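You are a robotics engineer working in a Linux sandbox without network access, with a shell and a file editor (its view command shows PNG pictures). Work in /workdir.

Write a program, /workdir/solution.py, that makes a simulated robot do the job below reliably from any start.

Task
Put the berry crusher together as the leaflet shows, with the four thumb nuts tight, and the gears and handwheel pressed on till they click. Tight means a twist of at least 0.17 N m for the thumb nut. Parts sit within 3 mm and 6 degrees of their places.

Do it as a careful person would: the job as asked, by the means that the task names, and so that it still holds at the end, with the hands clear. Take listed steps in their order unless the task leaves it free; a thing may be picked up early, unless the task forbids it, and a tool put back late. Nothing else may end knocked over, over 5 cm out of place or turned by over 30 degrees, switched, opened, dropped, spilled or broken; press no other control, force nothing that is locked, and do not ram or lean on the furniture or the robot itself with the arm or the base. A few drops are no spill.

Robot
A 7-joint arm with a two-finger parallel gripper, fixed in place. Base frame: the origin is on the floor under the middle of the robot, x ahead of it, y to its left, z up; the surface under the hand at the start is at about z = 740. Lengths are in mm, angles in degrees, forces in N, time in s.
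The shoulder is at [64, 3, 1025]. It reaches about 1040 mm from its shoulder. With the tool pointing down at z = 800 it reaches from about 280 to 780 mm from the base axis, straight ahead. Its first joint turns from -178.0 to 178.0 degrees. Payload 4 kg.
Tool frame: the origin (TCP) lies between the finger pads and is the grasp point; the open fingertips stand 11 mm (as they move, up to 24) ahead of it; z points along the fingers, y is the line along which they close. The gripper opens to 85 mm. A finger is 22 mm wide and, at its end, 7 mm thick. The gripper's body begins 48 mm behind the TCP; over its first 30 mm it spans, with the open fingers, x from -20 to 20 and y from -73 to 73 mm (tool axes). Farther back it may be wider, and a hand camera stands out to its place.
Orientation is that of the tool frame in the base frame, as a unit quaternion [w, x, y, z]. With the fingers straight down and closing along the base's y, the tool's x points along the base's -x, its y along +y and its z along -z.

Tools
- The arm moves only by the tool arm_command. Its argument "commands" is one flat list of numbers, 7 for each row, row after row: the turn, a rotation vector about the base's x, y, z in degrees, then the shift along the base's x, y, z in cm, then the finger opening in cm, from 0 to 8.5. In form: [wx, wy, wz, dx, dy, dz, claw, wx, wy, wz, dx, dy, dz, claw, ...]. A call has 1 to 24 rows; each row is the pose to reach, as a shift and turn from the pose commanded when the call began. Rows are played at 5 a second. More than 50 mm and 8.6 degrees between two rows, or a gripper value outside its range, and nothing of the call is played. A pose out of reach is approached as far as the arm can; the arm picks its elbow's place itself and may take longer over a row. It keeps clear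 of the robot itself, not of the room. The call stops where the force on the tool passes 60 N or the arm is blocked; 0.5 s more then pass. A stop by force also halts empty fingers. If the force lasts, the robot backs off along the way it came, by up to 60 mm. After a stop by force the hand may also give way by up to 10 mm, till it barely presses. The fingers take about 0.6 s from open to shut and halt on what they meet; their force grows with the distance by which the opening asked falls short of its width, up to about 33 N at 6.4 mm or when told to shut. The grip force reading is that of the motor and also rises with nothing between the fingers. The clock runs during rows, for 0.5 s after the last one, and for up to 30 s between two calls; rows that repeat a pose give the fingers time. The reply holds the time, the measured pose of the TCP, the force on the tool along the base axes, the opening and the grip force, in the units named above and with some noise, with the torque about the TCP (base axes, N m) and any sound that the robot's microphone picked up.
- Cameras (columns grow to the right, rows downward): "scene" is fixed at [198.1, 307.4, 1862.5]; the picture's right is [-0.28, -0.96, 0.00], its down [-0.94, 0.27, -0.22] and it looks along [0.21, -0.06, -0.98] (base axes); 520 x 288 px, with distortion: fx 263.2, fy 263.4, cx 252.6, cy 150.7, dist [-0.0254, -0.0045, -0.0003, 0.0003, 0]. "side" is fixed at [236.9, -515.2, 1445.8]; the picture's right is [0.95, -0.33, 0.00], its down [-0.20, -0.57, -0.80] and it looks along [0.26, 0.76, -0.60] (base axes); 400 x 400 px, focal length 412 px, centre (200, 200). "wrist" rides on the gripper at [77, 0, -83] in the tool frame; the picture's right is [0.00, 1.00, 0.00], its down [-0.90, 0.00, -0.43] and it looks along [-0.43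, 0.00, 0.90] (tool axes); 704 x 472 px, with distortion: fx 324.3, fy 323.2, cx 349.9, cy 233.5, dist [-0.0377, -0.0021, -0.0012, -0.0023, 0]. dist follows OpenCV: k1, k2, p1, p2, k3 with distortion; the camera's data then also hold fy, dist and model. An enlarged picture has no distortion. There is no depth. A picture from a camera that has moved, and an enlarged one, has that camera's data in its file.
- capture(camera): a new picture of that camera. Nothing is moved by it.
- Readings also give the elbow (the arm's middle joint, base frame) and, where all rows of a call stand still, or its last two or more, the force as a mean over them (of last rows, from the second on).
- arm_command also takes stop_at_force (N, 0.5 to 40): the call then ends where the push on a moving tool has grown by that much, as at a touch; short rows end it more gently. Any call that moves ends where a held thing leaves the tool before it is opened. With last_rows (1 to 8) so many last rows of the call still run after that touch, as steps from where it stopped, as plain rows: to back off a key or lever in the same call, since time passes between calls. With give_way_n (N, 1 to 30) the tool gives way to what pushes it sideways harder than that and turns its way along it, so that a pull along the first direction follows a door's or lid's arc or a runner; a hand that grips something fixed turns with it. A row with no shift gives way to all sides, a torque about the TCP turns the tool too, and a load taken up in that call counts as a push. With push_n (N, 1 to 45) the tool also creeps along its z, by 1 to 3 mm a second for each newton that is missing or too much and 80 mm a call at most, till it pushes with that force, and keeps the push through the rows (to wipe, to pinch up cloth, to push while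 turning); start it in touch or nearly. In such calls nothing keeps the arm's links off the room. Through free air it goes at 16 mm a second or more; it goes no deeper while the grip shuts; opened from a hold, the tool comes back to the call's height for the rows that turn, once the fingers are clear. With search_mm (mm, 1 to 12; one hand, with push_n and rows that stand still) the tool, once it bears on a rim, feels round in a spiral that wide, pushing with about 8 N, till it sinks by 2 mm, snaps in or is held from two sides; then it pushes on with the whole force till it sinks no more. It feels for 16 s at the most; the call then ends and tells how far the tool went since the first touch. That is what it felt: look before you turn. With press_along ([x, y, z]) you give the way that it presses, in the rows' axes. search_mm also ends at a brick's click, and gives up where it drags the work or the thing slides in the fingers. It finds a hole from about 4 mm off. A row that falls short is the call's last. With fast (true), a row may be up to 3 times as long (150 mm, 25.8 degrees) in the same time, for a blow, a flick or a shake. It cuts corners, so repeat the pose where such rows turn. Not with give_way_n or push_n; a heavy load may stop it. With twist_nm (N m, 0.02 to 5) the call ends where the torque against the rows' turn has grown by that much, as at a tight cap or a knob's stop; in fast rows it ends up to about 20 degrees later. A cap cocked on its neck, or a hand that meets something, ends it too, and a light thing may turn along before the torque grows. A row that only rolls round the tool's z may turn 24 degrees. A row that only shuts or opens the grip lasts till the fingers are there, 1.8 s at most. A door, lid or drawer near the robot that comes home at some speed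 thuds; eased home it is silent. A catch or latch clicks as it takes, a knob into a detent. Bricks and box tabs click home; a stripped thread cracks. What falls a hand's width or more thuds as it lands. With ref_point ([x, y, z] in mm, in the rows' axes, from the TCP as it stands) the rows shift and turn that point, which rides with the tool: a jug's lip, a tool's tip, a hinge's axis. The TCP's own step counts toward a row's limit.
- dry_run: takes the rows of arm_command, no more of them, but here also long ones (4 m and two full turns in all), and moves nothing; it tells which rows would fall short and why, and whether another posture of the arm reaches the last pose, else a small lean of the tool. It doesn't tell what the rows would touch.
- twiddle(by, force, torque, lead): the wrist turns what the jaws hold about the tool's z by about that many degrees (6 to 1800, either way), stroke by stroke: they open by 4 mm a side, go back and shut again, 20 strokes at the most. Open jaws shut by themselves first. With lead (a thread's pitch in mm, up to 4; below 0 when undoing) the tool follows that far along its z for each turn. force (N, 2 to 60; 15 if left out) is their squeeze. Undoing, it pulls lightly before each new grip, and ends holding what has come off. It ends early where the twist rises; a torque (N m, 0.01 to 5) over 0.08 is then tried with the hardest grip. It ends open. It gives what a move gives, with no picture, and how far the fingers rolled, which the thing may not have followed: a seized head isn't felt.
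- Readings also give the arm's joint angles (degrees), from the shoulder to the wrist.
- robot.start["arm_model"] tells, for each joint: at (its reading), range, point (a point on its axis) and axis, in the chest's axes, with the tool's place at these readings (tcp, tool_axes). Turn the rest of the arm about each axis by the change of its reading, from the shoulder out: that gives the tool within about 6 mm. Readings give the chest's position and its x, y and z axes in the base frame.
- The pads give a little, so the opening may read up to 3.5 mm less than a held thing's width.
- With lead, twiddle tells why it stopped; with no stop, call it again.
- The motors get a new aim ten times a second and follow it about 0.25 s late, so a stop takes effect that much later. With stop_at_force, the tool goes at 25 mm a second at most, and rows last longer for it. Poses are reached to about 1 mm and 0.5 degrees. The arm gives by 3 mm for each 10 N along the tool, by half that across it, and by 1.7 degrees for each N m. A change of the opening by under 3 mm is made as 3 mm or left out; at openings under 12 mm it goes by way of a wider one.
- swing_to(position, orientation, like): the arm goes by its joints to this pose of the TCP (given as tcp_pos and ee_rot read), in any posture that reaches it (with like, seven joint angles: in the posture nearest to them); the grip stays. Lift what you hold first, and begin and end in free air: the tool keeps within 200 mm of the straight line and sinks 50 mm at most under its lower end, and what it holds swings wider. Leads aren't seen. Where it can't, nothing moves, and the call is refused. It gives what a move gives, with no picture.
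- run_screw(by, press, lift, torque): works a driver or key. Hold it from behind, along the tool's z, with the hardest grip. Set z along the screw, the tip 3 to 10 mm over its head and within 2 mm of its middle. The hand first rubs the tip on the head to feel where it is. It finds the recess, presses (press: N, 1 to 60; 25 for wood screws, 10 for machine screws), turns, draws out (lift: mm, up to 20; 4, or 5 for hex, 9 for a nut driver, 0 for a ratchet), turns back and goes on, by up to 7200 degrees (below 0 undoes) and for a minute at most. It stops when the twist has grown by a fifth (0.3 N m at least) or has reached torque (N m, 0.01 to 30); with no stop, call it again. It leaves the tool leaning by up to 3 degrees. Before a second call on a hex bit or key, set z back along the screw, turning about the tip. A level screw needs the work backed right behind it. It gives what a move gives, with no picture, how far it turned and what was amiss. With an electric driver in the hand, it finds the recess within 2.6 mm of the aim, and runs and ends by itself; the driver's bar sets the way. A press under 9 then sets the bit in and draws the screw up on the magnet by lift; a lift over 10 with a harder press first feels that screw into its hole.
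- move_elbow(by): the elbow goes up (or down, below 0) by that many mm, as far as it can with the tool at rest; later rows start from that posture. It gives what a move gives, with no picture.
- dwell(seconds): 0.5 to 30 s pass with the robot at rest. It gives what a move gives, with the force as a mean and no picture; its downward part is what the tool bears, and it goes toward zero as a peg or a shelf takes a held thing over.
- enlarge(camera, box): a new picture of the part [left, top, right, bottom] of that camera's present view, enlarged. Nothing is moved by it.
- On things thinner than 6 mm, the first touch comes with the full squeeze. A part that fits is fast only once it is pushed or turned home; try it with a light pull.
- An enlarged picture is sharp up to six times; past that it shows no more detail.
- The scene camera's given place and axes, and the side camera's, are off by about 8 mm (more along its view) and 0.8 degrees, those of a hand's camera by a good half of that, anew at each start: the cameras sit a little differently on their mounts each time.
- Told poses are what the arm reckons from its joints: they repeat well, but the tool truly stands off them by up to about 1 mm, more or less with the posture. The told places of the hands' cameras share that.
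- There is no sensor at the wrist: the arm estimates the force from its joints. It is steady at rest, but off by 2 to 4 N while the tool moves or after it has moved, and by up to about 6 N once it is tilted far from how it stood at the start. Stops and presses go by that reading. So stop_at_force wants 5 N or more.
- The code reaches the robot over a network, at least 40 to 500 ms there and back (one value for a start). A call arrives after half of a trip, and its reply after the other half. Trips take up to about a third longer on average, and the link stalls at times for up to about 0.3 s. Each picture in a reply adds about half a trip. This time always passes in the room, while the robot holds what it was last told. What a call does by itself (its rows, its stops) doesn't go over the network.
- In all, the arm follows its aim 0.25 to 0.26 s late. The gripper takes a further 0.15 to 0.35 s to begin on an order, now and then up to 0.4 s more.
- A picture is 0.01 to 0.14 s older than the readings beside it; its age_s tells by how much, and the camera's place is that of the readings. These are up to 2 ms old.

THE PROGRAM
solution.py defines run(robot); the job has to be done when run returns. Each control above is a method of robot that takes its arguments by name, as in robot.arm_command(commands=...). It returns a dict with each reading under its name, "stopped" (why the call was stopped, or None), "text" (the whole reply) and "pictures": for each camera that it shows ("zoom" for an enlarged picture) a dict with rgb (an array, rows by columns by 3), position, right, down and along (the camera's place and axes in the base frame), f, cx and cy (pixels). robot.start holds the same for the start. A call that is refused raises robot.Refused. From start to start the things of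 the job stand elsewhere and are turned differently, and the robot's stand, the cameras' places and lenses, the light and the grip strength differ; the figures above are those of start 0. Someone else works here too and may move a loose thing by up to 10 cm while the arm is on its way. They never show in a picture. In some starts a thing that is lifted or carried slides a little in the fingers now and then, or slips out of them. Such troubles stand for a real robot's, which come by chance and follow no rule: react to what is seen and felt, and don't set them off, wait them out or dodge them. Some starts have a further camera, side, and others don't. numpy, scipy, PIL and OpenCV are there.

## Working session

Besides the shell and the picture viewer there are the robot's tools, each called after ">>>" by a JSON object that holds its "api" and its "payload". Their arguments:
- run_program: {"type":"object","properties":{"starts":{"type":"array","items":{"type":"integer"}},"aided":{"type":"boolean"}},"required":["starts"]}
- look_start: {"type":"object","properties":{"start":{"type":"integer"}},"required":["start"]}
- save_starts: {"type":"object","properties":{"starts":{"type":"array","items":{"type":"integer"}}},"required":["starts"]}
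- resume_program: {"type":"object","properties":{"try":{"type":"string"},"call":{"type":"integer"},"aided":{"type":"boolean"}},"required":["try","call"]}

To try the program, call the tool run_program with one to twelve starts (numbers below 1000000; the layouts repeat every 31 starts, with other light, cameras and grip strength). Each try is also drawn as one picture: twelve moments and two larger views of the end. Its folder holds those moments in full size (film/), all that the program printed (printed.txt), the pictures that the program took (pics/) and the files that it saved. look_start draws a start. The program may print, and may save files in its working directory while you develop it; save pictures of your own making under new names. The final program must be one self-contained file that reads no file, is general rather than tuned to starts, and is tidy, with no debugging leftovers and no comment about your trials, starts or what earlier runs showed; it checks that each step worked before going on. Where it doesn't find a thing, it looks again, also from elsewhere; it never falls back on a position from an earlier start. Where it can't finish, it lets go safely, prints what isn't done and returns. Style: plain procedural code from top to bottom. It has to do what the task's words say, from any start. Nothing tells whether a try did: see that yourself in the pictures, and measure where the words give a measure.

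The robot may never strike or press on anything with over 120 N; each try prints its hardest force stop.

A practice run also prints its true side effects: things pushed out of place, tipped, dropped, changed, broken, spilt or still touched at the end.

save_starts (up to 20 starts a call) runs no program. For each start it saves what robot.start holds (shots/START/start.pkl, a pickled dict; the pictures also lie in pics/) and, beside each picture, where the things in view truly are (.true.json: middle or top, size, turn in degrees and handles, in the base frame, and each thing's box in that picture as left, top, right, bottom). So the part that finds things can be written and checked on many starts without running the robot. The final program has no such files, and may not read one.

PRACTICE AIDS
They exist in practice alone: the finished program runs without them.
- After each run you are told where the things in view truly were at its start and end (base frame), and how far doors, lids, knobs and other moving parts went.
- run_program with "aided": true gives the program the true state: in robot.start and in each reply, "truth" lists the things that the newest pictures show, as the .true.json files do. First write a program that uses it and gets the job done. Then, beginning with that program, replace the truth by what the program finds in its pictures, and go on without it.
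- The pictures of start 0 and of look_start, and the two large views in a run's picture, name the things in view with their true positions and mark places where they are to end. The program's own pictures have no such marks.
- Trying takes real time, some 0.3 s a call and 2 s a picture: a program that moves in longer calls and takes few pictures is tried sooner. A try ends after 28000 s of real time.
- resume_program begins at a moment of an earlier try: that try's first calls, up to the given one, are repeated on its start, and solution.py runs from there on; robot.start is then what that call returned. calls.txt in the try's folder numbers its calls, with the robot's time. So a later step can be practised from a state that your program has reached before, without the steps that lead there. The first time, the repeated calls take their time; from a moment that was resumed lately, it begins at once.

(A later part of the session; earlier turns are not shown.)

```bash
cd /workdir && cat src/70_plan.py
```

```text
# ---------------------------------------------------------------- choosing grasps

def grasp(point, bearing, tilt, floor, width, cost=0.0, tipping=0.0, past=None):
    """A tool pose in a part's own axes, with the pads on a point and their lowest corner on the level floor.

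    The fingers close square to the bearing and tilt about that line; past sets how far that corner lies beyond the point.
    They come in the pose pick and hold in the pose G, which differ where their closing tips the part.
    """
    sin, cos = np.sin(np.radians(tilt)), np.cos(np.radians(tilt))
    drop = point[2] - floor
    tip = np.array([0, 0, (drop - 11 * abs(sin)) / cos])
    if past is not None:
        tip = np.array([np.sign(tilt) * (past * cos + drop * abs(sin) - 11), 0, drop * cos - past * abs(sin)])
    G, pick = (pose(point) @ turn(Z, bearing) @ turn(X, lean) @ turn(Y, tilt) @ turn(X, 180) @ pose(tip - fingertip(width) * Z)
               for lean in (0, tipping))
    return SimpleNamespace(G=G, pick=pick, width=width, tilt=tilt, side=-Z, cost=cost + abs(tilt) / 25 + abs(tipping) / 6)


def wall_grasps(half_x, half_y, top):
    """Grasps on the four thin walls of an open box."""
    grasps = []
    for side, across, along in ((0, half_y, half_x), (180, half_y, half_x), (90, half_x, half_y), (270, half_x, half_y)):
        for offset, flip, tipping in product((0, -0.3, 0.3, -0.6, 0.6), (1, -1), (0, 8, 16, 24)):
            point = apply(turn(Z, side), (offset * along, across, top - 6))
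            grasps += [grasp(point, side + 90 - 90 * flip, tilt, top - 19, 3, 8 * abs(offset), -flip * tipping)
                       for tilt in (0, -8, 8, -16, 16, -25, 25, -35, 35) + (-45, 45, -55, 55) * (offset == 0)]
    return grasps


def grasps_for(name):
    tilts = (0, -8, 8, -16, 16, -24, 24, -32, 32, -40, 40)
    if name == 'pan':
        return wall_grasps(51.4, 68.4, 40)
    if name == 'hopper':
        return wall_grasps(71.7, 64.7, 88)
    if name == 'bearing':
        return [grasp((0, 0, 15), b, t, floor, width, floor / 4 - 1)
                for b, width in ((90, 20.8), (270, 20.8), (0, 36), (180, 36)) for t in tilts for floor in (4, 7.5)]
    if name == 'bar':
        return [grasp((0, y, 10), b, t, floor, 19.6, floor / 4 - 0.75 + abs(y) / 7)
                for b in (90, 270) for t in tilts for floor in (3, 7) for y in (0, -12, 12, -30, 30, -48, 48)]
    if name == 'guard':
        return [grasp((0, 0, 35), b, t, 25, 5.8, abs(t) / 10 + abs(tipping), tipping=tipping)
                for b in (0, 180) for t in tilts for tipping in (0, -5, 5, -10, 10)]
    if name == 'nut':
        return [grasp((0, 0, 13), b, t, floor, 25.1, floor / 4 - 1) for b in range(0, 360, 15) for t in tilts[:9] for floor in (4, 7)]
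    if 'roller' in name:
        return [grasp((6, 0, 0), b, t, floor, 39, abs(t) / 12 + (floor + 10) / 3, tipping) for b in (0, 180) for t in tilts
                for floor, tipping in ((-10, 0), (-8, -12), (-8, 12), (-5, -22), (-5, 22))]
    floor, width = (7.5, 23.4) if name == 'wheel' else (12.8, 24)
    grasps = [grasp((0, 0, 18), b, t, floor, width, past=100 / abs(t) - 0.4 if t else None)
              for b in range(0, 360, 15) for t in (0, -22, 22, -30, 30, -38, 38, -46, 46)]
    points = S.kinds[name].model.points
    handle = points[points[:, 2] > 25]
    return [g for g in grasps if gap(hand_model(width + 16), apply(inverse(g.G), handle)) > 8]


def fallen_wheel_grasps():
    """Grasps on the wheel's handle and rim. They set it down as it lay, or so tilted that it tips onto its back."""
    _, on_rim, on_handle = SIDES['wheel']
    holds = [(shift(36, 0, 29 + rise / 5) @ turn(Z, about) @ turn(Y, rise - 90) @ shift(max(0, rise - 30) / 5), 6, 17.8, on_handle, abs(about) / 20)
             for rise in (10, 17, 24, 32, 40, 48) for about in range(-30, 31, 10) if abs(about) <= 54 - rise]
    holds += [(turn(Z, about) @ shift(45.2, 0, 6.7) @ turn(Y, -90) @ turn(Z, 90), 16, 13.4, on_rim, 1) for about in range(45, 316, 15)]
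    grasps = []
    for (H, depth, width, side, cost), flip in product(holds, (0, 180)):
        G, rise = H @ turn(Z, flip) @ shift(z=depth - fingertip(width)), angle_between(H[:3, 2], -Z) - 90
        ways = [(rotation(unit(np.cross(H[:3, 2], Z)) * tilt) @ -Z, tilt / 15) for tilt in (rise + 32, rise + 40, rise + 48) if tilt < 59]
        grasps += [SimpleNamespace(G=G, pick=G, width=width, tilt=90, side=down, cost=cost + price) for down, price in ways + [(side, 0)]]
    return grasps


def fallen_hopper_grasps():
    """Grasps on the hopper's tabs and throat. They set it down on a narrow side."""
    grasps = []
    for spin, flip in product((0, 180), repeat=2):
        on_side, on_rim = turn(Y, 90) @ turn(Z, spin), turn(X, 180) @ turn(Z, spin)
        holds = [(on_side, -Z, grasp((1.5, 0, 70), 90 + flip, tilt, 59, 3)) for tilt in (0, -15, 15, -30, 30)]
        holds += [(on_rim, -np.sign(tilt) * direction(flip), grasp((0, 35.4, -6), flip, tilt, -19, 3)) for tilt in (-45, 45, -55, 55)]
        for M, down, g in holds:
            g.G = g.pick = inverse(M) @ g.G
            g.side = SIDES['hopper'][1] * (np.sign(down @ M[:3, 0]), 1, 1)
            grasps.append(g)
    return grasps


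def pinch_grasps(thing):
    """Grasps for a part on any of its sides. Each names the side on which it can set the part down."""
    kind, side = thing.kind, lying_side(thing.kind, thing.T)
    if kind.name == 'wheel':
        return fallen_wheel_grasps()
    if kind.name == 'hopper':
        return fallen_hopper_grasps()
    M, grasps = rest_pose(kind, side), []
    for (axis, width, point), half in product(pinches_across(kind, side), (90, -90)):
        bearing, point = heading(M[:3, :3] @ axis) + half, apply(M, point)
        cost = norm(point[:2]) / 20
        ways = [(-Z, grasp(point, bearing, tilt, max(point[2] - 8, 1.5) + more, width, cost + more / 4, tipping))
                for tilt, tipping, more in product((0, -20, 20, -40, 40), (0, -8, 8, -16, 16), (0, 3, 6))]
        for tilt in (-45, 45, -35, 35, -55, 55):
            down, (cos, sin, _) = -np.sign(tilt) * direction(bearing), direction(abs(tilt))
            depth = ((apply(M, kind.model.corners) - point) @ down).max()
            ways.append((down, grasp(point, bearing, tilt, max(point[2] - 11 * sin - 4, 1.5), width,
                                     cost + abs(abs(tilt) - 45) / 10 - abs(tilt) / 25, past=max(22 * cos - depth + 1.5, 11 * cos - 4))))
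        for down, g in ways:
            g.G, g.pick, g.side = inverse(M) @ g.G, inverse(M) @ g.pick, (down @ M[:3, :3]).round(6)
            if gap(hand_model(width + 6), apply(inverse(g.G), kind.model.points)) > 1:
                grasps.append(g)
    return grasps


def hand_model(opening):
    key = round(opening)
    if key not in S.hands:
        S.hands[key] = make_model(hand_solids(key), step=4)
    return S.hands[key]


def gap(model, points):
    """About the least distance from the points to a model, if under 30 mm; below zero inside it."""
    points = points[((points > model.low - 30) & (points < model.high + 30)).all(1)]
    return min([30.0] + [(points @ n.T - d).max(1).min() for n, d in model.walls if len(points)])


def clearance(model, T, but=None):
    """How far a model in this pose stays from the known things."""
    least = 30.0
    for thing in S.things:
        if thing is not but and thing is not S.held:
            M, other = inverse(thing.T) @ T, thing.kind.model
            corners = apply(M, box(*np.column_stack([model.low, model.high]).ravel()).reshape(-1, 3))
            if (corners.min(0) < other.high + 30).all() and (corners.max(0) > other.low - 30).all():
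                least = min(least, gap(other, apply(M, model.points)), gap(model, apply(inverse(M), other.points)))
    return least


def bench_room(T, opening):
    """The room that the hand's body has to spare over the bench; none if the fingertips would touch."""
    corners = hand_model(opening).corners
    heights = apply(T, corners)[:, 2] - S.bench
    return heights[corners[:, 2] < -20].min() - 8 if heights.min() > 1 else 0.0


def crowding(T, opening, but=None):
    """The price of the hand's nearness to things in a pose; infinite where it would touch."""
    room = bench_room(T, opening)
    if room > 1:
        room = min(room, clearance(hand_model(opening), T, but))
    return 3 * max(0, 1 - room / 6) ** 2 if room > 1 else np.inf


def pick_options(things, grasps):
    """Ways to take one of these things, each with its opening and its price, the cheapest first."""
    queue = []
    for thing, g in product(things, grasps):
        T = thing.T @ g.pick
        cost = g.cost + max(strain(T), strain(T @ shift(z=-70)), strain(raised(T, 50)))
        cost += 4 * sum(norm((T - other)[:3, 3]) < 15 and norm(rotation_vector(T @ inverse(other))) < 12 for other in S.shunned)
        if cost < np.inf and angle_between(T[:3, 2], -Z) < 61:
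            queue.append((cost, len(queue), SimpleNamespace(**vars(g), thing=thing, opening=None)))
    heapq.heapify(queue)
    while queue:
        cost, order, option = heapq.heappop(queue)
        if option.opening:
            yield cost, option
            continue
        T = option.thing.T @ option.pick
        middle = middle_of(option.thing.kind, option.thing.T)[None]
        cost += 1.5 * hidden(cover_for(T, option.thing), middle, (T @ S.mount)[:3, 3])[0]
        for rank, extra in enumerate((20, 13, 9) if option.width < 10 else (16, 10, 6)):
            opening = option.width + extra
            price = crowding(T, opening, option.thing) + 0.4 * rank
            if price < np.inf and all(crowding(T @ shift(z=-back), opening, option.thing) < np.inf for back in (20, 45, 70)):
                heapq.heappush(queue, (cost + price, order + rank / 3, SimpleNamespace(**{**vars(option), 'opening': opening})))
                if price < 0.4 * rank + 0.4:
                    break


def leaving_price(T, opening, thing):
    """The price of opening the hand in a pose and drawing it back; infinite where that cannot be done."""
    price = crowding(T, opening, thing) if strain(T @ shift(z=-30)) < np.inf else np.inf
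    clear = price < np.inf and all(crowding(T @ shift(z=-back), opening, thing) < np.inf for back in (20, 45))
    return price if clear else np.inf


def best_plan(options, places_for, back=50 * Z, spare=14):
    """The cheapest pair of a pick and a place to let go; places_for(option) lists part poses with their prices."""
    best, least = None, 25.0
    for cost, option in options:
        if cost > least - 1.5:
            break
        places = [(price + max(strain(place @ option.G), strain(pose(back) @ place @ option.G)), place)
                  for place, price in places_for(option)]
        for price, place in sorted(places, key=lambda entry: entry[0]):
            if cost + price < least:
                T = place @ option.G
                total = cost + price + leaving_price(T, release_opening(option, spare), option.thing)
                if total < least and crowding(pose(back) @ T, option.width, option.thing) < np.inf:
                    best, least = (option, place), total
    return best


def free_spots(thing):
    """A few points on the bench, well within reach and far from other things; the best first."""
    others = [footprint(other.kind, other.T) for other in S.things if other is not thing]
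    enough, ranked, spots = 60 + abs(thing.kind.model.corners[:, :2]).max(), [], []
    for x, y in product(range(-450, 451, 20), repeat=2):
        spot = apply(S.frame, (x, y, 0))[:2]
        radius, inward = norm(spot - S.shoulder[:2]), cv2.pointPolygonTest(S.used_bench, spot.tolist(), True)
        if 380 < radius < 640 and inward > 15:
            room = min(enough, inward + 50, *(-cv2.pointPolygonTest(other, spot.tolist(), True) for other in others))
            ranked.append((abs(radius - 520) / 8 + norm(spot - thing.T[:2, 3]) / 10 - room, spot))
    for _, spot in sorted(ranked, key=lambda entry: entry[0]):
        if len(spots) < 6 and all(norm(spot - other) > 70 for other in spots):
            spots.append(spot)
    return spots


def free_places(thing, spot, side):
    """The poses on this side and over this spot in which a thing would stand clear of all others, with their prices."""
    places = []
    for yaw in range(0, 360, 30):
        T = flat_pose(*spot, S.bench, yaw) @ rest_pose(thing.kind, side)
        room = clearance(thing.kind.model, T, thing)
        if room > 10 and all(cv2.pointPolygonTest(S.used_bench, p, True) > -15 for p in footprint(thing.kind, T)[:, 0].tolist()):
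            places.append((T, (30 - room) / 10))
    return places


def ways_aside(thing, turns):
    """Pairs of a pick and a free place that leave a part so many quarter turns from upright."""
    kind = thing.kind
    grasps = [g for g in grasps_for(kind.name) + pinch_grasps(thing) if turns_left(kind, g.side) == turns
              and bench_room(raised(rest_pose(kind, g.side), S.bench) @ g.G, release_opening(g, 14)) > 1]
    options = list(islice(pick_options([thing], grasps), 40))
    for spot in free_spots(thing) if options else ():
        places = {side: free_places(thing, spot, np.array(side)) for side in {tuple(option.side) for _, option in options}}
        while plan := best_plan(options, lambda option: places[tuple(option.side)]):
            yield plan
            places = {side: [entry for entry in entries if entry[0] is not plan[1]] for side, entries in places.items()}


def plan_aside(thing, plan_onward):
    """A pick and a free place for a part, from where it can be turned further upright or plan_onward finds a way."""
    kind, now = thing.kind, thing.T
    for turns in range(turns_left(kind, lying_side(kind, now)) + 1):
        for option, place in islice(ways_aside(thing, turns), 40):
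            thing.T = place if turns else place @ inverse(rest_pose(kind, option.side)) @ rest_pose(kind, -Z)
            leads_on = plan_onward([thing]) or any(next(ways_aside(thing, fewer), None) for fewer in range(turns))
            thing.T = now
            if leads_on:
                return option, place


def plan_shove(thing, opening):
    """The hand's pose behind a thing and the move that pushes it nearest to a free place; None where there is no room."""
    model, hand, spots = thing.kind.model, hand_model(opening), free_spots(thing)
    points, middle = apply(thing.T, model.points), middle_of(thing.kind, thing.T)
    level = points[:, 2].min() + 3 + fingertip(opening)
    points = np.vstack([points - down * Z for down in range(0, 100, 15)])
    room, best, least = min(clearance(model, thing.T, thing), 4) - 1, None, np.inf
    for bearing, roll in product(range(0, 360, 15), (0, 180)):
        way, T = direction(bearing), flat_pose(*middle[:2], level, bearing + roll) @ turn(X, 180)
        behind = (pose(-way * back) @ T for back in range(150, 0, -2))
        T = next((P for P in behind if gap(hand, apply(inverse(P), points)) < 6), None)
        if T is None or max(strain(raised(T, up)) + crowding(raised(T, up), opening, thing) for up in (0, 30, 60, 90)) == np.inf:
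            continue
        for length in range(15, 121, 15):
            P, moved = pose(way * length) @ T, pose(way * length) @ thing.T
            if strain(P) + crowding(P, opening, thing) == np.inf or clearance(model, moved, thing) < room:
                break
            left = min((norm((middle + way * length)[:2] - spot) + 20 * rank for rank, spot in enumerate(spots)), default=np.inf)
            if left < least and length > 15:
                best, least = (T, way * length), left
    return best


def release_opening(held, spare=5):
    return max(held.width + spare, 13)


def headroom(T):
    """How far the hand in this pose, and its load, stay from the bench and from the known things."""
    bodies = [(hand_model(S.width), T), (S.held.kind.model, T @ S.held.grip)] if S.held else [(hand_model(85), T)]
    return min(min(clearance(model, P), apply(P, model.corners)[:, 2].min() - S.bench - 5) for model, P in bodies)


def route(T, floor=0.0):
    """The lowest way to a pose, up, round and down, that stays clear of things. A load is kept low all along."""
    best, most = None, -np.inf
    for level in np.arange(max(S.bench + floor, min(S.aim[2, 3], T[2, 3])), S.bench + floor + 440, 40):
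        start = lifted(S.aim, level)
        poses = [start] + arc(start, lifted(T, level))
        room = min(map(headroom, poses))
        if room > most:
            best, most = poses, room
        if room > 18:
            break
    if most < 0:
        raise Trouble('there is no clear way for the hand')
    if S.held:
        sinks = [next(down for down in range(0, 600, 12) if headroom(raised(P, -down - 12)) < 20 or strain(raised(P, -down - 12)) == np.inf)
                 for P in best]
        best = [raised(P, -down) for P, down in zip(best, ndimage.minimum_filter1d(sinks, 3))]
    return best + [T]


def travel(T, floor=0.0, opening=None):
    """Go to a pose by a clear way; the fingers take a new opening once the hand has risen."""
    unwind()
    poses = route(T, floor)
    if opening is not None and opening != S.opening:
        go(poses[0])
        S.opening = opening
    go(*poses, step=25 if S.held else 45)
```

```bash
cd /workdir && cat src/75_handle.py src/80_steps.py src/90_run.py
```

```text
# ---------------------------------------------------------------- taking and carrying

FIRM_GRIP = (0.4, 0.3, 0.4, 0.4, 0.5, 0.4)


def refit(thing, views, span):
    """Fit a thing at rest to new views, within span mm of where it was; false if the last view misses it there."""
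    model, cover = thing.kind.model, cover_for(thing.T, thing)
    if len(visible_edges(views[-1], model, thing.T, cover).index) < 20:
        return True
    motions = rest_motions(thing.kind, thing.T)
    spin = min(period_of(thing.kind, thing.T) / 2, 80 * span / abs(model.points).max(), 2 * span)
    T = coarse_fit(views[-1:], model, raised(thing.T, thing.level - thing.T[2, 3]), motions, (span, span, spin)[:len(motions)], cover)[0]
    motions = np.vstack([twists(T, (T[2, :3],)), rest_motions(thing.kind, T)])
    slack = (0.3, 9, 9, 9)[:len(motions)]
    T, met = fine_fit(views[-1:], model, T, motions, cover, slack=slack)
    if met > PRESENT and len(views) > 1:
        T = fine_fit(views, model, raised(T, thing.level - T[2, 3]), motions, cover, (0.7, 0.5, 0.35), slack)[0]
    log('  refit', T[:3, 3] - thing.T[:3, 3], wrap(heading(T[:3, 0]) - heading(thing.T[:3, 0])), 'z', T[2, 3] - thing.level, 'met', met)
    show(views[-1], [(model, T)], cover)
    if met > PRESENT:
        thing.T = T
    return met > PRESENT


def pad_pose(tool):
    return tool @ shift(z=fingertip(S.width) - 8)


def holding():
    return S.held is not None and S.width > max(S.held.width - 5, 1.2) and S.opening == 0


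def other_grips(view, model, cover, touched):
    """Fits of the held part as it lay before, slid down, or pushed round by a touch; each with the lead that it needs."""
    pads, before = pad_pose(view.tool), view.tool @ S.held.anchors[-1]
    motions = twists(pads, (X, Y, Z), (X, Y, Z))
    for anchor in S.held.anchors[:-1][:3]:
        yield *fine_fit([view], model, view.tool @ anchor, motions, cover, slack=FIRM_GRIP), 0.03
    down = unit(-pads[2, :3] * (1, 0, 1))
    fallen = coarse_fit([view], model, pose(pads[:3, :3] @ down * 6) @ before, twists(pads, (down,)), (6,), cover)[0]
    yield *fine_fit([view], model, fallen, motions, cover, slack=(1, 0.3, 1, 0.4, 1.5, 0.4)), 0.05
    for spin in (0, -12, 12, -25, 25) if touched else ():
        pushed = displaced(before, motions[4:5], [spin])
        for spans in ((8, 10, 7), (1.5, 2, 2)):
            pushed = coarse_fit([view], model, pushed, motions[[0, 2, 4]], spans, cover)[0]
        yield *fine_fit([view], model, pushed, motions, cover, slack=(2, 0.3, 2, 0.4, 3, 0.4)), 0.12


def watch_grip(view, touched=False):
    """Measure how the held part lies in the fingers. Only edges that showed before can tell that it has moved."""
    thing, pads = S.held, pad_pose(view.tool)
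    if not holding():
        raise Trouble(f'the {thing.kind.name} is not in the fingers')
    model, before = thing.kind.model, view.tool @ thing.anchors[-1]
    cover, motions = cover_for(before), twists(pads, (X, Y, Z), (X, Y, Z))
    T, met = fine_fit([view], model, before, motions, cover, slack=FIRM_GRIP)
    if thing.shown:
        known = SimpleNamespace(**{**vars(model), 'weights': model.weights * np.mean(thing.shown, 0) ** 2})
        kept, met = fine_fit([view], known, before, motions, cover, (0.5, 0.35), FIRM_GRIP)
        rivals = [(rival_met - lead, rival_met, rival) for rival, rival_met, lead in other_grips(view, known, cover, touched or met < 0.5)
                  if rival_met - lead > met and advantage(view, known, rival, kept, cover) > 0.3]
        if rivals:
            log('    moved', met, [r[1] for r in rivals])
            _, met, T = max(rivals, key=lambda entry: entry[0])
            thing.anchors.append(inverse(view.tool) @ T)
    D = inverse(pads) @ T @ inverse(before) @ pads; log('  grip', D[:3, 3].round(1), rotation_vector(D).round(1), met)
    show(view, [(model, T)], cover)
    edges = matched_edges(view, model, T, 0.35, cover)
    if edges and len(edges.index) >= 20:
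        if met < 0.3:
            raise Trouble(f'the {thing.kind.name} is not in the fingers as it should be')
        thing.shown.append(np.mean(thing.shown, 0) if thing.shown else np.zeros(len(model.points)))
        thing.shown[-1][edges.index] = edges.met
    thing.T, thing.grip = T, inverse(view.tool) @ T


def frame_seen(view):
    """The frame's pose as this view shows it, free of what the arm's posture adds."""
    cover = [plane for thing in S.things[1:] if thing.seated or thing is S.held
             for plane in placed_planes(thing.kind.model.walls, thing.T)]
    motions = twists(raised(S.frame, 90), (X, Y, Z), (Z,))
    F, met = fine_fit([view], S.kinds['frame'].model, S.frame, motions, cover, slack=(1, 1, 1, 0.2))
    log('  frame', (inverse(S.frame) @ F)[:3, 3], heading(F[:3, 0]) - heading(S.frame[:3, 0]), met)
    show(view, [(S.kinds['frame'].model, F)], cover)
    return F if met > 0.3 else S.frame


def take(option):
    """Go to a loose thing, look at it on the way down and grip it."""
    thing, planned = option.thing, option.thing.T
    views = []

    def target():
        turns = period_of(thing.kind, planned) > 90
        return (thing.T if turns else pose(thing.T[:3, 3], planned[:3, :3])) @ option.pick

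    def check(span):
        views.append(look())
        if not refit(thing, views, span):
            forget(thing)
            raise Trouble(f'the {thing.kind.name} is not where it was')

    travel(target() @ shift(z=-70), opening=option.opening)
    check(8)
    go(target() @ shift(z=-32))
    check(2)
    if advance(target(), step=6)['stopped']:
        S.shunned.append(target())
        forget(thing)
        raise Trouble(f'the fingers met something on their way to the {thing.kind.name}')
    check(2)
    set_opening(0)
    log('  closed', S.width, 'off', (inverse(S.tool) @ target())[:3, 3])
    drift = inverse(pad_pose(S.tool)) @ pad_pose(target())
    squared = shift(drift[0, 3], 0, drift[2, 3]) @ turn(Y, rotation_vector(drift)[1])
    thing.grip = pad_pose(np.eye(4)) @ squared @ inverse(pad_pose(target() @ inverse(option.pick) @ option.G)) @ thing.T
    thing.anchors, thing.shown, thing.home = [thing.grip], [], thing.T
    thing.width, thing.side, S.held = option.width, option.side, thing
    watch_grip(look())


def advance(aim, force=8, step=3):
    """Go on to a pose till something is touched."""
    return play(line(S.aim, aim, step) + [aim], stop_at_force=force)


def let_go(opening, back=45):
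    thing = S.held
    thing.T = S.tool @ thing.grip
    set_opening(opening)
    S.held = None
    reply = play(line(S.aim, S.aim @ shift(z=-back), 15) + [S.aim @ shift(z=-back)])
    if reply['stopped']:
        forget(thing)
        raise Trouble(f'the hand caught on its way back from the {thing.kind.name}')
    return thing


def set_down(place):
    """Put the held part on the bench. One that tips from there onto its base has to be found anew."""
    travel(raised(place, 25) @ inverse(S.held.grip))
    watch_grip(look())
    go(raised(place, 10) @ inverse(S.held.grip))
    advance(raised(place, -1.5) @ inverse(S.held.grip))
    thing = let_go(S.held.width + 14)
    thing.T, thing.level = place, place[2, 3]
    if 0.3 < place[2, 2] < 0.99 or not refit(thing, [look()], 6):
        forget(thing)


def shove(thing):
    """Push a thing that cannot be gripped where it lies toward a free place; it then has to be found anew."""
    opening = min(norm(thing.kind.model.high - thing.kind.model.low) / 4, 30)
    plan = plan_shove(thing, opening)
    log('SHOVE', thing.kind.name, plan and (apply(inverse(S.frame), plan[0][:3, 3]), S.frame[:3, :3].T @ plan[1]))
    if plan is None:
        forget(thing)
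        raise Trouble(f'the {thing.kind.name} cannot be reached')
    start, move = plan
    travel(raised(start, 90), opening=opening)
    if not advance(start, step=6)['stopped']:
        advance(pose(move) @ start, 14, 5)
    thing.T = pose((S.tool - start)[:3, 3] * (1, 1, 0)) @ thing.T
    forget(thing)
    back = pose(-5 * unit(move)) @ S.aim
    go(back, raised(back, 90), step=15)


def put_away():
    """Set the held part down at a free place."""
    thing = S.held
    thing.T = S.tool @ thing.grip
    places = [(place, price + rank) for rank, spot in enumerate(free_spots(thing)) for place, price in free_places(thing, spot, thing.side)]
    if thing.home[2, 3] < S.bench + thing.kind.rest + 3:
        places.append((thing.home, 12))
    tools = [raised(place, 8) @ inverse(thing.grip) for place, _ in places]
    prices = [price + strain(T) + leaving_price(T, thing.width + 14, thing) for T, (_, price) in zip(tools, places)]
    if min(prices, default=np.inf) == np.inf:
        raise Trouble(f'there is no room to put the {thing.kind.name} down')
    set_down(places[int(np.argmin(prices))][0])


# ---------------------------------------------------------------- fitting a part

NUDGES = 2 * np.array([(0, 0), (0, 0), (0, 1), (0, -1), (1, 0), (-1, 0), (1, 1), (-1, -1), (1, -1), (-1, 1)])


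def make_steps():
    """The leaflet's steps. A part enters along its seat's z and first meets the others at the distance entry.

    It has to be lined up within the tolerance. It may be let go up to the distance drop before its seat,
    or has to be screwed or pressed on from the distance fastens.
    """
    def step(name, seat, entry, tolerance, spins=(0, 180), axis=Z, drop=0, fastens=0):
        return SimpleNamespace(name=name, seat=seat, entry=entry, tolerance=tolerance, drop=drop, axis=axis,
                               spins=[turn(axis, spin) for spin in spins], fastens=fastens)

    def on_shaft(x, y):
        return shift(x, y, ROLLER_Z) @ turn(Y, 90)

    sides, round_about = list(product((-1, 1), repeat=2)), range(0, 360, 15)
    return [step('pan', shift(z=5), 92, 1.0),
            *[step('bearing', shift(a * WALL_X, -b * ROLLER_Y, 70), 27, 0.45) for a, b in sides],
            step('blue roller', shift(0, ROLLER_Y, ROLLER_Z), 26, 0.6, range(-50, 51, 10), X),
            step('red roller', shift(0, -ROLLER_Y, ROLLER_Z), 26, 0.6, range(-60, 61, 5), X),
            *[step('guard', shift(0, y, 56), 41, 0.5, drop=28) for y in (47.8, -47.8)],
            *[step('bar', shift(x, 0, WALL_TOP), 35, 0.6, drop=12) for x in (-WALL_X, WALL_X)],
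            *[step('nut', shift(a * WALL_X, -b * STUD_Y, 119), 13, 0.6, round_about, fastens=9) for a, b in sides],
            step('blue gear', on_shaft(81, ROLLER_Y), 21, 0.5, round_about, fastens=6),
            step('red gear', on_shaft(81, -ROLLER_Y), 41, 0.5, round_about, fastens=6),
            step('wheel', on_shaft(102, -ROLLER_Y), 20, 0.5, round_about, fastens=6),
            step('hopper', shift(z=113), 26, 0.8)]


def outward(step):
    return S.frame[:3, :3] @ step.seat[:3, 2]


def seat_places(step, option):
    """The poses in which the hand may leave a part at its seat, with their prices."""
    if step.name == 'nut' and option.tilt:
        return []
    places = [(raised(S.frame @ step.seat, up) @ spin, up / 4) for spin in step.spins for up in range(0, step.drop + 1, 2)]
    return [(place, price + (1 + place[2, 0]) * (step.name == 'wheel')) for place, price in places]


def off_seat(step, T):
    """How far (mm) and how askew (degrees) a part in this pose is from its seat."""
    offset = inverse(S.frame @ step.seat) @ T
    askew = angle_between(offset[:3, :3] @ step.axis, step.axis)
    if len(step.spins) == 2:
        askew = min(norm(rotation_vector(spin @ offset)) for spin in step.spins)
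    return norm(offset[:3, 3]), askew


def is_started(step, T):
    """Whether a part in this pose is so far on its stud or shaft that it only has to be fastened."""
    distance, askew = off_seat(step, T)
    return distance < step.fastens and askew < 6 and norm(apply(inverse(S.frame @ step.seat), T[:3, 3])[:2]) < 3


def way_out(step, T):
    """The move that gets a part in this pose clear: back along its way in, or else up."""
    offset = apply(inverse(S.frame @ step.seat), T[:3, 3])
    if norm(offset[:2]) < 12 and offset[2] < step.entry + 10:
        return outward(step) * (step.entry + 22 - offset[2])
    return 40 * Z


def fetch(step):
    """Take a part for a step; gives the pose at its seat, in the frame's axes.

    A part that lies badly is only set down in a better way or pushed to a better place, and None is given.
    """
    def plan_onward(things):
        return best_plan(pick_options(things, grasps), lambda option: seat_places(step, option), outward(step) * (step.entry + 32), 5)

    grasps, things = grasps_for(step.name), loose(step.name)
    things = [thing for thing in things if thing.stray] or things
    plan = plan_onward(things)
    aside = None if plan else next(filter(None, (plan_aside(thing, plan_onward) for thing in things)), None)
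    if not plan and not aside:
        return shove(things[0])
    option, place = plan or aside
    log('PLAN' if plan else 'ASIDE', step.name, option.tilt, option.opening, option.cost, option.side, (inverse(S.frame) @ place @ option.G)[:3, 2:].T)
    take(option)
    if not (plan and is_started(step, S.held.T)):
        go(pose(way_out(step, S.held.T)) @ S.aim, step=15)
    if plan:
        return pose(step.seat[:3, 3], S.frame[:3, :3].T @ place[:3, :3])
    set_down(place)


def line_up(step, place, nudge):
    """Bring the held part to just before the entry; gives its goal, and the offset that the arm's aim needs."""
    def sight():
        view = look()
        watch_grip(view)
        return frame_seen(view) @ pose(step.seat[:3, :2] @ nudge) @ place

    out = outward(step)
    go(pose(out * (step.entry + 15)) @ sight() @ inverse(S.held.grip))
    goal = sight()
    for _ in range(3):
        offset = creep(pose(out * (step.entry + 3)) @ goal @ inverse(S.held.grip), -out, 10, step.tolerance)
        goal = sight()
        error = np.cross(S.held.T[:3, 3] - goal[:3, 3], out)
        log('  lined', inverse(S.frame)[:3, :3] @ (S.held.T[:3, 3] - goal[:3, 3]), rotation_vector(inverse(goal) @ S.held.T))
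        if norm(error) < step.tolerance + 0.35:
            break
    return goal, offset


def insert(step, place):
    """Bring the held part into its seat; where it catches, draw it back and try a little aside."""
    out, hand, slack = outward(step), hand_model(release_opening(S.held)), step.fastens or 3
    travel(pose(out * (step.entry + 32)) @ S.frame @ place @ inverse(S.held.grip))
    for attempt, nudge in enumerate(NUDGES):
        mesh = turn(Z, 7 * (attempt % 3) * (step.name == 'red gear'))
        goal, offset = line_up(step, place @ mesh, nudge * step.tolerance)
        goals = (pose(out * up) @ goal for up in range(step.drop + 6))
        goal = next((G for G in goals if clearance(hand, G @ inverse(S.held.grip)) > 1), None)
        if goal is None:
            go(pose(out * 15) @ S.aim)
            raise Trouble(f'the {step.name} lies badly in the fingers')
        advance(pose(offset - out) @ goal @ inverse(S.held.grip))
        watch_grip(look(), touched=True)
        short, askew = (S.held.T[:3, 3] - goal[:3, 3]) @ out, angle_between(S.held.T[:3, 2], goal[:3, 2])
        log('  LOWERED' if short < slack and askew < 3.5 else '  CAUGHT', inverse(S.frame)[:3, :3] @ (S.held.T[:3, 3] - goal[:3, 3]), askew, 'up', (goal[:3, 3] - (S.frame @ place)[:3, 3]) @ out)
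        if short < slack and askew < 3.5:
            return
        height = (S.tool @ S.held.anchors[0] - S.frame @ place)[:3, 3] @ out
        go(pose(out * (step.entry + 22 - height)) @ S.aim, step=6)
    raise Trouble(f'the {step.name} does not go in')


def press_home(step):
    """Push a gear or the wheel along its shaft, harder each time, till it snaps on."""
    start = S.tool
    for depth, force in ((14, 20), (22, 30), (30, 40)):
        if S.fastened:
            break
        advance(pose(-outward(step) * depth) @ start, force, 2)
        log('  pressed', S.frame[:3, :3].T @ S.force, S.fastened)
        go(pose(outward(step) * ((S.tool - start)[:3, 3] @ outward(step))) @ start, step=6)
    if not S.fastened:
        raise Trouble(f'the {step.name} does not click')


def screw_down(step):
    """Turn a nut that sits on its stud until it stays tight. A hand that strays from it is brought back."""
    place = S.tool[:3, 3].copy()
    lowest = place[2] - (S.held.T - S.frame @ step.seat)[2, 3]
    for torque in (0.3,) * 7 + (0.22,) * 3:
        reply = take_readings(S.robot.twiddle(by=1800, force=15, torque=torque, lead=1.0))
        S.aim, S.opening = S.tool, S.width
        S.fastened = 'twist' in (reply['stopped'] or '') and reply['fingers rolled'] < 25
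        place[2] = max(place[2] - reply['fingers rolled'] / 360, lowest)
        log('  twiddled', S.tool[:3, 3] - place, S.force, S.width, angle_between(S.tool[:3, 2], -Z))
        if S.fastened:
            return
        if norm(S.tool[:3, 3] - place) > 2.5 or S.width < S.held.width:
            set_opening(S.held.width + 12)
            advance(flat_pose(*place, heading(S.tool[:3, 0])) @ turn(X, 180))
    raise Trouble('the nut does not get tight')


def sits_well(step, T):
    distance, askew = off_seat(step, T)
    return distance < 2.9 and askew < 4.5 and (S.fastened or not step.fastens)


def check_seat(step, thing, place):
    """Measure a part that was let go; where it doesn't seem to be on its seat, it has to be found anew."""
    view = look()
    seat = frame_seen(view) @ place
    model, cover = thing.kind.model, cover_for(thing.T, thing)
    motions = twists(pose(seat[:3, 3], S.frame[:3, :3]), (X, Y, Z), (X, Y, Z))
    T = coarse_fit([view], model, seat, motions[:3], (2.5, 2.5, 2.5), cover)[0]
    T, met = fine_fit([view], model, T, motions, cover, slack=(2, 2, 1.5, 1.5, 1.5, 1.5))
    show(view, [(model, T)], cover)
    log('  SEAT', thing.kind.name, (inverse(seat) @ T)[:3, 3], rotation_vector(inverse(seat) @ T), met)
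    T[:3, 3] -= outward(step) * min(0, (T - seat)[:3, 3] @ outward(step))
    thing.T = S.frame @ place
    if met < PRESENT * thing.kind.plainness or not sits_well(step, thing.T @ inverse(seat) @ T):
        forget(thing)
        raise Trouble(f'the {thing.kind.name} is not on its seat')
    thing.seated = True


def try_step(step):
    """Bring a part to its seat, or at least into a better position."""
    find_all(S.kinds[step.name])
    if missing(S.kinds[step.name]):
        raise Hopeless(f'a {step.name} was not found')
    for thing in loose(step.name):
        if sits_well(step, thing.T):
            thing.seated = True
            return 'done'
    S.fastened = False
    place = fetch(step)
    if place is None:
        return 'more'
    if not is_started(step, S.tool @ S.held.grip):
        insert(step, place)
    if step.name == 'nut':
        screw_down(step)
    elif step.fastens:
        press_home(step)
    check_seat(step, let_go(release_opening(S.held), 45 if step.seat[2, 2] > 0.5 else 65), place)
    return 'done'


def recover(step):
    """After a mishap: put a held part away or note its loss, and get the hand into the open."""
    take_readings(S.robot.dwell(seconds=2))
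    S.aim = S.tool
    if S.held:
        S.held.T = S.tool @ S.held.grip
    if holding() and not is_started(step, S.held.T):
        advance(pose(way_out(step, S.held.T)) @ S.aim, 35, 5)
        put_away()
        return
    if holding():
        set_opening(release_opening(S.held))
    if S.held:
        forget(S.held)
        S.held = None
    if headroom(S.tool) < 20:
        ways = [line(S.aim, T, 5) for T in (S.aim @ shift(z=-50), raised(S.aim, 50))]
        play(max(ways, key=lambda poses: sum(min(clearance(hand_model(S.width), T), 5) for T in poses)), stop_at_force=20)


def persist(action, step=None):
    """Do an action, anew after each mishap and for as long as it tells that more is to do."""
    reason = None
    for _ in range(14 if step else 3):
        try:
            if reason:
                recover(step)
                reason = None
            if action() != 'more':
                return
        except (Trouble, S.robot.Refused) as trouble:
            log('TROUBLE', trouble, S.width, apply(inverse(S.frame), S.tool[:3, 3]) if hasattr(S, 'frame') else '', S.joints.round())
            reason = trouble
    raise Hopeless(reason or f'the {step.name} cannot be brought upright')


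def fit_part(step):
    S.fastened, S.shunned = False, []
    persist(lambda: try_step(step), step)


# ---------------------------------------------------------------- the job

def leave(step):
    """Let go of whatever is still held, as low as can be, and take the hand clear."""
    try:
        if S.held:
            recover(step)
    except (Trouble, S.robot.Refused):
        S.aim = S.tool
        if holding():
            advance(raised(S.aim, S.bench - S.aim[2, 3]), step=5)
            set_opening(S.held.width + 14)
    play(line(S.aim, lifted(S.aim, S.bench + 330)))


def run(robot):
    begin(robot)
    S.steps = make_steps()
    try:
        persist(calibrate)
        persist(survey)
        while S.steps:
            fit_part(S.steps[0])
            S.steps.pop(0)
        print('The berry crusher is put together.')
    except Hopeless as reason:
        print(f'Stopped: {reason}. Not fitted:', ', '.join(step.name for step in S.steps))
    leave(S.steps[0] if S.steps else None)
```

```bash
cd /workdir && cat dev/eng.py dev/debug.py dev/t3.py dev/t7.py dev/resume.sh dev/p4.py dev/l5.py; ls runs; ls runs/024 | head -20
```

```text
import glob,pickle,sys,json,time
for _f in sorted(glob.glob('/workdir/src/[0-8]*.py')): exec(compile(open(_f).read(),_f,'exec'))
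np.set_printoptions(precision=2,suppress=True,linewidth=170)
CAL0=np.array([-0.45,0.03,-0.22,1.75,-0.08,-3.0])
def calT(c): return pose(c[3:],rotation(c[:3]))
def loadv(n,cal=None,run='005_start0'):
    p=pickle.load(open(f'/workdir/runs/{run}/{n}.pkl','rb')); v=make_view(p); v.name=n
    v.T=v.told@calT(CAL0 if cal is None else cal); v.tool=pose(p['tcp'],p['R'])
    v.cover=placed_planes([planes_of(s) for s in mirrored([box(-13,13,41,75,-70,13)],1)],v.tool)
    return v
def draw(view,items,s=1,cover=(),crop=False,gamma=0.75):
    im=(255*(view.rgb[:,:,::-1]/255.)**gamma).astype(np.uint8)
    im=cv2.resize(im,None,fx=s,fy=s,interpolation=cv2.INTER_CUBIC); allp=[]
    for m,T in items:
        e=visible_edges(view,m,T,cover)
        for p,a in zip(e.pixels,e.along):
            p=(p+0.5)*s-0.5; allp.append(p)
            cv2.line(im,tuple(np.rint((p-a*1.5)*16).astype(int).tolist()),tuple(np.rint((p+a*1.5)*16).astype(int).tolist()),(255,0,255),1,cv2.LINE_AA,4)
    if crop and allp:
        a=np.maximum(np.min(allp,0)-20,0).astype(int); b=(np.max(allp,0)+20).astype(int); im=im[a[1]:b[1],a[0]:b[0]]
    return np.ascontiguousarray(im)
def stack(rows,name='/tmp/a.png'):
    def pad(i,h,w): return cv2.copyMakeBorder(i,0,h-i.shape[0],0,w-i.shape[1],0)
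    R=[np.hstack([pad(i,max(j.shape[0] for j in r),i.shape[1]+4) for i in r]) for r in rows]
    cv2.imwrite(name,np.vstack([pad(i,i.shape[0]+4,max(j.shape[1] for j in R)) for i in R]))
def fitbox(im,w,h):
    s=min(w/im.shape[1],h/im.shape[0]); return cv2.resize(im,None,fx=s,fy=s,interpolation=cv2.INTER_AREA if s<1 else cv2.INTER_CUBIC)
def grid_of(ims,cols,w=420,h=300,name='/tmp/a.png'):
    ims=[fitbox(i,w,h) for i in ims]; stack([ims[i:i+cols] for i in range(0,len(ims),cols)],name)
def param_fit(build,P,free,views,T,step=2.0137,spreads=(1.5,1,1,.7,.5,.4,.3,.3),cal=False,perview=0.3,dofs=((X,Y),(Z,)),verbose=True):
    """fit shape parameters + pose (+ mount, + small per-view shifts)"""
    P=dict(P); base={id(v):v.T.copy() for v in views}; off=np.zeros((len(views),6)); c=np.zeros(6)
    for sp in spreads:
        m=make_model(*build(**P),step=step); D=[]
        for k in free:
            m2=make_model(*build(**{**P,k:P[k]+1e-4}),step=step)
            if len(m2.points)!=len(m.points): m2=make_model(*build(**{**P,k:P[k]-1e-4}),step=step); D.append((m.points-m2.points)/1e-4)
            else: D.append((m2.points-m.points)/1e-4)
        mo=twists(T,*dofs); n0=len(free); n1=n0+len(mo); n2=n1+6; N=n2+6*len(views); H=np.zeros((N,N)); g=np.zeros(N); mets=[]
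        for i,v in enumerate(views):
            e=visible_edges(v,m,T)
            if len(e.index)<3: continue
            wd=np.maximum(sp*e.scale,0.9); o,w=nearest_edges(edge_profiles(v,e,int(2.5*wd.max())+2),wd)
            mets.append(((w>0)&(abs(o)<1.3*wd)).mean())
            w=np.sqrt(w)/(1+(o/wd)**2)/np.maximum(0.25*e.scale,0.7)
            J=np.zeros((len(o),N))
            for k in range(n0): J[:,k]=((project(v,e.points+0.05*D[k][e.index]@T[:3,:3].T)-e.pixels)*e.normals).sum(1)/0.05
            J[:,n0:n1]=edge_rates(v,e,mo); cm=twists(v.T,(X,Y,Z),(X,Y,Z))[[3,4,5,0,1,2]]; Jc=-edge_rates(v,e,cm)
            if cal: J[:,n1:n2]=Jc
            J[:,n2+6*i:n2+6*i+6]=Jc
            J*=w[:,None]; H+=J.T@J; g+=J.T@(o*w)
        pri=np.tile(1/(perview*np.array([.15,.15,.15,1,1,1]))**2,len(views))*4
        H[np.diag_indices(N)]+=np.r_[np.full(n2,0.05),pri]; g[n2:]-=pri*off.ravel()
        d=np.linalg.solve(H,g)
        for k,n in enumerate(free): P[n]+=float(np.clip(d[k],-sp*1.5,sp*1.5))
        T=displaced(T,mo,d[n0:n1]); c+=d[n1:n2]; off+=d[n2:].reshape(-1,6)
        for i,v in enumerate(views): v.T=base[id(v)]@calT(c)@calT(off[i])
    if verbose:
        print({k:round(P[k],2) for k in free}); print('pose',T[:3,3],round(heading(T[:3,0]),2),'met',np.array(mets),'cal',c,'off sd',off.std(0))
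    return P,T,make_model(*build(**P),step=step),off
def rv(run,n):
    f=glob.glob((f'/workdir/runs/{run}v{n:03d}.pkl' if run.endswith('/') else f'/workdir/runs/{run}*/v{n:03d}.pkl'))[0]; d=pickle.load(open(f,'rb')); A=d['told']
    v=make_view(dict(rgb=cv2.imdecode(d['png'],1),position=A[:3,3],right=A[:3,0],down=A[:3,1],along=A[:3,2],f=d['focal'][0],fy=d['focal'][1],cx=d['centre'][0]+.5,cy=d['centre'][1]+.5,dist=d['dist']))
    v.T=d['T']; v.tool=d['tool']; v.width=d['width']; v.n=n
    v.cover=placed_planes([(a,b+1.2) for a,b in map(planes_of,finger_solids(d['width']))],v.tool)
    return v
def offline(start=0):
    d=pickle.load(open(f'/workdir/shots/{start}/start.pkl','rb')); begin(SimpleNamespace(start=d)); return d
def log(*a): print(*a)
def show(*a): pass
def world(run,n):
    f=glob.glob(f'/workdir/runs/{run}*/v{n:03d}.pkl')[0]; d=pickle.load(open(f,'rb'))
    S.things=[SimpleNamespace(kind=S.kinds[a],T=T,seated=s,grip=g,stray=False,level=T[2,3]) for a,T,s,g in d['things']]; S.tint=d['tint']; S.width=d['width']; S.tool=d['tool']
    S.held=next((t for t in S.things if t.grip is not None),None); S.frame=S.things[0].T; S.bench=S.frame[2,3]
    return rv(run,n)
def load_ck(run,label):
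    d=pickle.load(open(glob.glob(f'/workdir/runs/{run}*/ck_{label}.pkl')[0],'rb')); d.pop('N'); kinds=S.kinds
    vars(S).update(d); S.things=[SimpleNamespace(**{'stray':False,**t,'kind':kinds[t['kind']]}) for t in d['things']]; S.held=None; S.last_seen={}; S.steps=make_steps()[sum(t.seated for t in S.things)-1:]
def rss():
    import resource; return resource.getrusage(resource.RUSAGE_SELF).ru_maxrss//1024
def fc(T): M=inverse(S.frame)@T; return np.r_[M[:3,3],heading(M[:3,0])].round(1)

# ---- debugging layer (practice only)
import pickle, base64, time as _time
_LOG = open('log.txt', 'w')
def log(*a):
    print(*[np.round(x, 2).tolist() if isinstance(x, np.ndarray) else round(float(x), 2) if isinstance(x, (float, np.floating)) else x for x in a], file=_LOG, flush=True)
_N = [0, 0, 0]
def keep_view(v):
    _N[0] += 1; v.n = _N[0]
    d = {k: getattr(v, k) for k in ('told', 'T', 'focal', 'centre', 'dist', 'tool')}
    d['width'] = S.width; d['png'] = cv2.imencode('.png', v.rgb)[1]
    d['things'] = [(t.kind.name, t.T, t.seated, t.grip if t is S.held else None) for t in S.things]; d['tint'] = S.tint
    pickle.dump(d, open(f'v{v.n:03d}.pkl', 'wb'))
    return v
_wrist_view = wrist_view
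def wrist_view(p):
    v = keep_view(_wrist_view(p)); log('   view', v.n, 'call', _N[1]); return v
def show(view, items, cover=()):
    im = getattr(view, 'drawn', None)
    if im is None:
        im = cv2.resize((255 * (view.rgb[:, :, ::-1] / 255.) ** 0.75).astype(np.uint8), None, fx=2, fy=2, interpolation=cv2.INTER_CUBIC)
    for m, T in items:
        e = visible_edges(view, m, T, cover)
        for p, a in zip((e.pixels + 0.5) * 2 - 0.5, e.along):
            cv2.line(im, tuple(np.rint((p - a * 1.5) * 16).astype(int).tolist()), tuple(np.rint((p + a * 1.5) * 16).astype(int).tolist()), (255, 0, 255), 1, cv2.LINE_AA, 4)
    view.drawn = im
    cv2.imwrite(f's{view.n:03d}.jpg', im, [cv2.IMWRITE_JPEG_QUALITY, 88])
class _Robot:
    def __init__(self, r): self.r, self.start, self.Refused = r, r.start, r.Refused
    def __getattr__(self, name):
        def call(**k):
            _N[1] += 1
            out = getattr(self.r, name)(**k)
            _N[2] = out.get('time', _N[2])
            extra = [l for l in out['text'].split('\n') if l and not l.startswith(_PLAIN)]
            if name not in ('capture', 'enlarge') and (extra or out.get('stopped')): log('   >>', _N[1], name, ' / '.join(extra)[:420])
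            return out
        return call
_PLAIN = ('time:', 'tcp_pos', 'ee_rot', 'contact_force', 'moment', 'width', 'grasp_force', 'joint angles', 'elbow', 'chest', 'mean force', 'joints allow', 'stops so far')
_begin = begin
def begin(robot): _begin(_Robot(robot))
def checkpoint(label):
    d = {k: v for k, v in vars(S).items() if k not in ('robot', 'kinds', 'hands', 'things', 'held', 'channels')}
    d['things'] = [{**vars(t), 'kind': t.kind.name, 'is_held': t is S.held} for t in S.things]; d['N'] = list(_N)
    pickle.dump(d, open(f'ck_{label}.pkl', 'wb')); log('== checkpoint', label, 'call', _N[1], 't', _N[2], 'j', S.joints.round())
def restore(robot):
    d = pickle.loads(base64.b64decode(_STATE)); _N[:] = d.pop('N')
    vars(S).update(last_seen=None, shunned=[], fastened=False); vars(S).update(d); S.last_seen = S.last_seen if isinstance(S.last_seen, dict) else {}; S.robot = _Robot(robot); S.kinds = make_kinds(); S.hands = {}; S.channels = []
    S.things = [SimpleNamespace(**{'stray': False, **t, 'kind': S.kinds[t['kind']]}) for t in d['things']]
    S.held = next((t for t in S.things if t.is_held), None)
_fit_part, _survey, _make_steps, _leave = fit_part, survey, make_steps, leave
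def fit_part(step): _fit_part(step); checkpoint(f's{sum(t.seated for t in S.things)-1}')
def survey(): _survey(); checkpoint('s0')
def leave(step):
    import resource; log('END', step and step.name, 'rss', resource.getrusage(resource.RUSAGE_SELF).ru_maxrss//1024); _leave(step)
if '_STATE' in globals():
    def begin(robot): restore(robot)
    def calibrate(): pass
    def survey(): pass
    def make_steps(): return _make_steps()[sum(t.seated for t in S.things)-1:]
# whole assembly with drops injected at about the times of the real ones
_travel, _fit_part, _survey, _leave = travel, fit_part, survey, leave
_DROPS = {}
def survey():
    global _RNG
    _survey(); checkpoint('s0'); _RNG = np.random.default_rng(int(abs(S.frame[0, 3]) * 7) + 11)
def travel(T, floor=0.0, opening=None):
    if not S.held: return _travel(T, floor, opening)
    name = S.held.kind.name; done = _DROPS.get(len(S.steps), 0)
    chance = {'wheel': (1, .4), 'hopper': (1, .6), 'pan': (.5, .2)}.get(name, (.14, .05))
    if done > 1 or _RNG.uniform() > chance[done]: return _travel(T, floor, opening)
    _DROPS[len(S.steps)] = done + 1; poses = [S.aim]
    for P in route(T): poses += line(poses[-1], P, 25)
    n = int(_RNG.uniform(4, max(5, min(len(poses), 30))))
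    rows = poses[1:n + 3] + [poses[min(n + 2, len(poses) - 1)]]
    first = max(0, n - 12)
    if first: play(rows[:first])
    claws = [0.0 if i < n - 2 else (S.held.width + 14) / 10 for i in range(len(rows))]
    cmd = [[*rotation_vector(P[:3, :3] @ S.aim[:3, :3].T), *(P[:3, 3] - S.aim[:3, 3]) / 10, c] for P, c in list(zip(rows, claws))[first:]]
    take_readings(S.robot.arm_command(commands=np.round(cmd, 4).ravel().tolist()))
    S.aim = S.tool; S.opening = S.held.width + 14
    if name == 'wheel': set_opening(70)
    log('## DROP', name, 'natural', apply(inverse(S.frame), (S.tool @ S.held.grip)[:3, 3]), n, len(poses))
    raise Trouble('injected')
def fit_part(step):
    try:
        _fit_part(step); log('## OK', step.name) if len(S.steps) in _DROPS else None
    except Hopeless as e:
        log('## FAILED', step.name, e); print('failed', step.name, e)
        if step.name != 'wheel': raise
        if S.held: set_opening(60); S.held = None
    checkpoint(f's{sum(t.seated for t in S.things)-1}')
def leave(step):
    import resource; log('END', step and step.name, 'rss', resource.getrusage(resource.RUSAGE_SELF).ru_maxrss//1024); _leave(step)
#!/bin/bash
# resume.sh run label main.py
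cd /workdir
python3 - "$@" <<'PY'
import sys,pickle,base64,glob
f=glob.glob(f'runs/{sys.argv[1]}*/ck_{sys.argv[2]}.pkl')[0]; b=open(f,'rb').read()
open('/tmp/state.py','w').write(f"_STATE={base64.b64encode(b)!r}\n"); print('try',f.split('/')[1],'call',pickle.loads(b)['N'][1])
PY
dev/build.sh /tmp/state.py $3
# all normal plans from the checkpoints of a complete run
exec(open('dev/eng.py').read())
offline(0); steps=make_steps()
for run in sys.argv[1:]:
    out=[]; t=time.time()
    for k,step in enumerate(steps):
        try: load_ck(run,f's{k}')
        except IndexError: break
        S.shunned=[]
        plan=best_plan(pick_options(loose(step.name), grasps_for(step.name)), lambda option: seat_places(step, option), outward(step) * (step.entry + 32), 5)
        out.append(f'{step.name[:6]}:'+(f'{plan[0].tilt}/{plan[0].cost:.1f}' if plan else 'NONE'))
    print(run,round(time.time()-t),*out,flush=True)
exec(open('dev/eng.py').read())
offline(0); ims=[]
cases=[('63',75,'blue roller',(0,21,149)),('70',82,'red roller',(0,-21,147)),('66',209,'wheel',(154,-21,83)),('62',186,'wheel',(148,-21,137)),('69',210,'wheel',(151,-23,109)),('68',387,'hopper',(0,0,170)),('62',382,'hopper',(-14,-15,195)),('62',359,'hopper',(0,0,158)),('64',483,'hopper',(-69,8,185)),('67',24,'pan',(-21,1,161))]
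for st,n,name,xyz in cases[int(sys.argv[1])::2]:
    run=f'023_start{st}'; load_ck(run,'s0'); world(run,n); S.held=None; kind=S.kinds[name]; S.steps=make_steps()
    G=pose(apply(S.frame,xyz),S.frame[:3,:3]); views=[rv(run,k) for k in range(n,n+3)]
    t=time.time(); print('==',st,name); ok=identify(kind,views,G,FOUND); print(ok,round(time.time()-t),'s')
    if not ok:
        views=[rv(run,k) for k in range(n+3,n+13)]
        print('sweep',[fc(T)[:3].round().tolist() for T in leads(kind,views,S.frame[:3,3],620,24)],rss())
002_start0
003_start0
004_start0
005_start0
006_start0
007_start0
007_start1
007_start10
007_start12
007_start2
007_start3
007_start4
007_start5
007_start6
007_start7
007_start8
007_start9
008_start0
009_start0
010_start0
011_start0
012_start1
012_start2
012_start3
012_start4
012_start7
012_start9
013_start2
014_start2
015_start2
016_start2
017_start2
018_start0
018_start1
018_start3
018_start5
018_start7
018_start9
019_start32
019_start33
019_start34
019_start35
019_start36
019_start37
019_start38
019_start39
019_start40
019_start41
019_start42
019_start43
020_start43
021_start1
021_start2
021_start3
021_start4
021_start5
021_start6
021_start7
021_start8
022_start0
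022_start32
022_start33
022_start34
022_start36
022_start37
022_start40
022_start42
022_start43
022_start8
023_start62
023_start63
023_start64
023_start65
023_start66
023_start67
023_start68
023_start69
023_start70
023_start71
024_start72
024_start73
024_start74
024_start75
024_start76
024_start77
024_start93
024_start94
024_start95
024_start96ls: cannot access 'runs/024': No such file or directory
```

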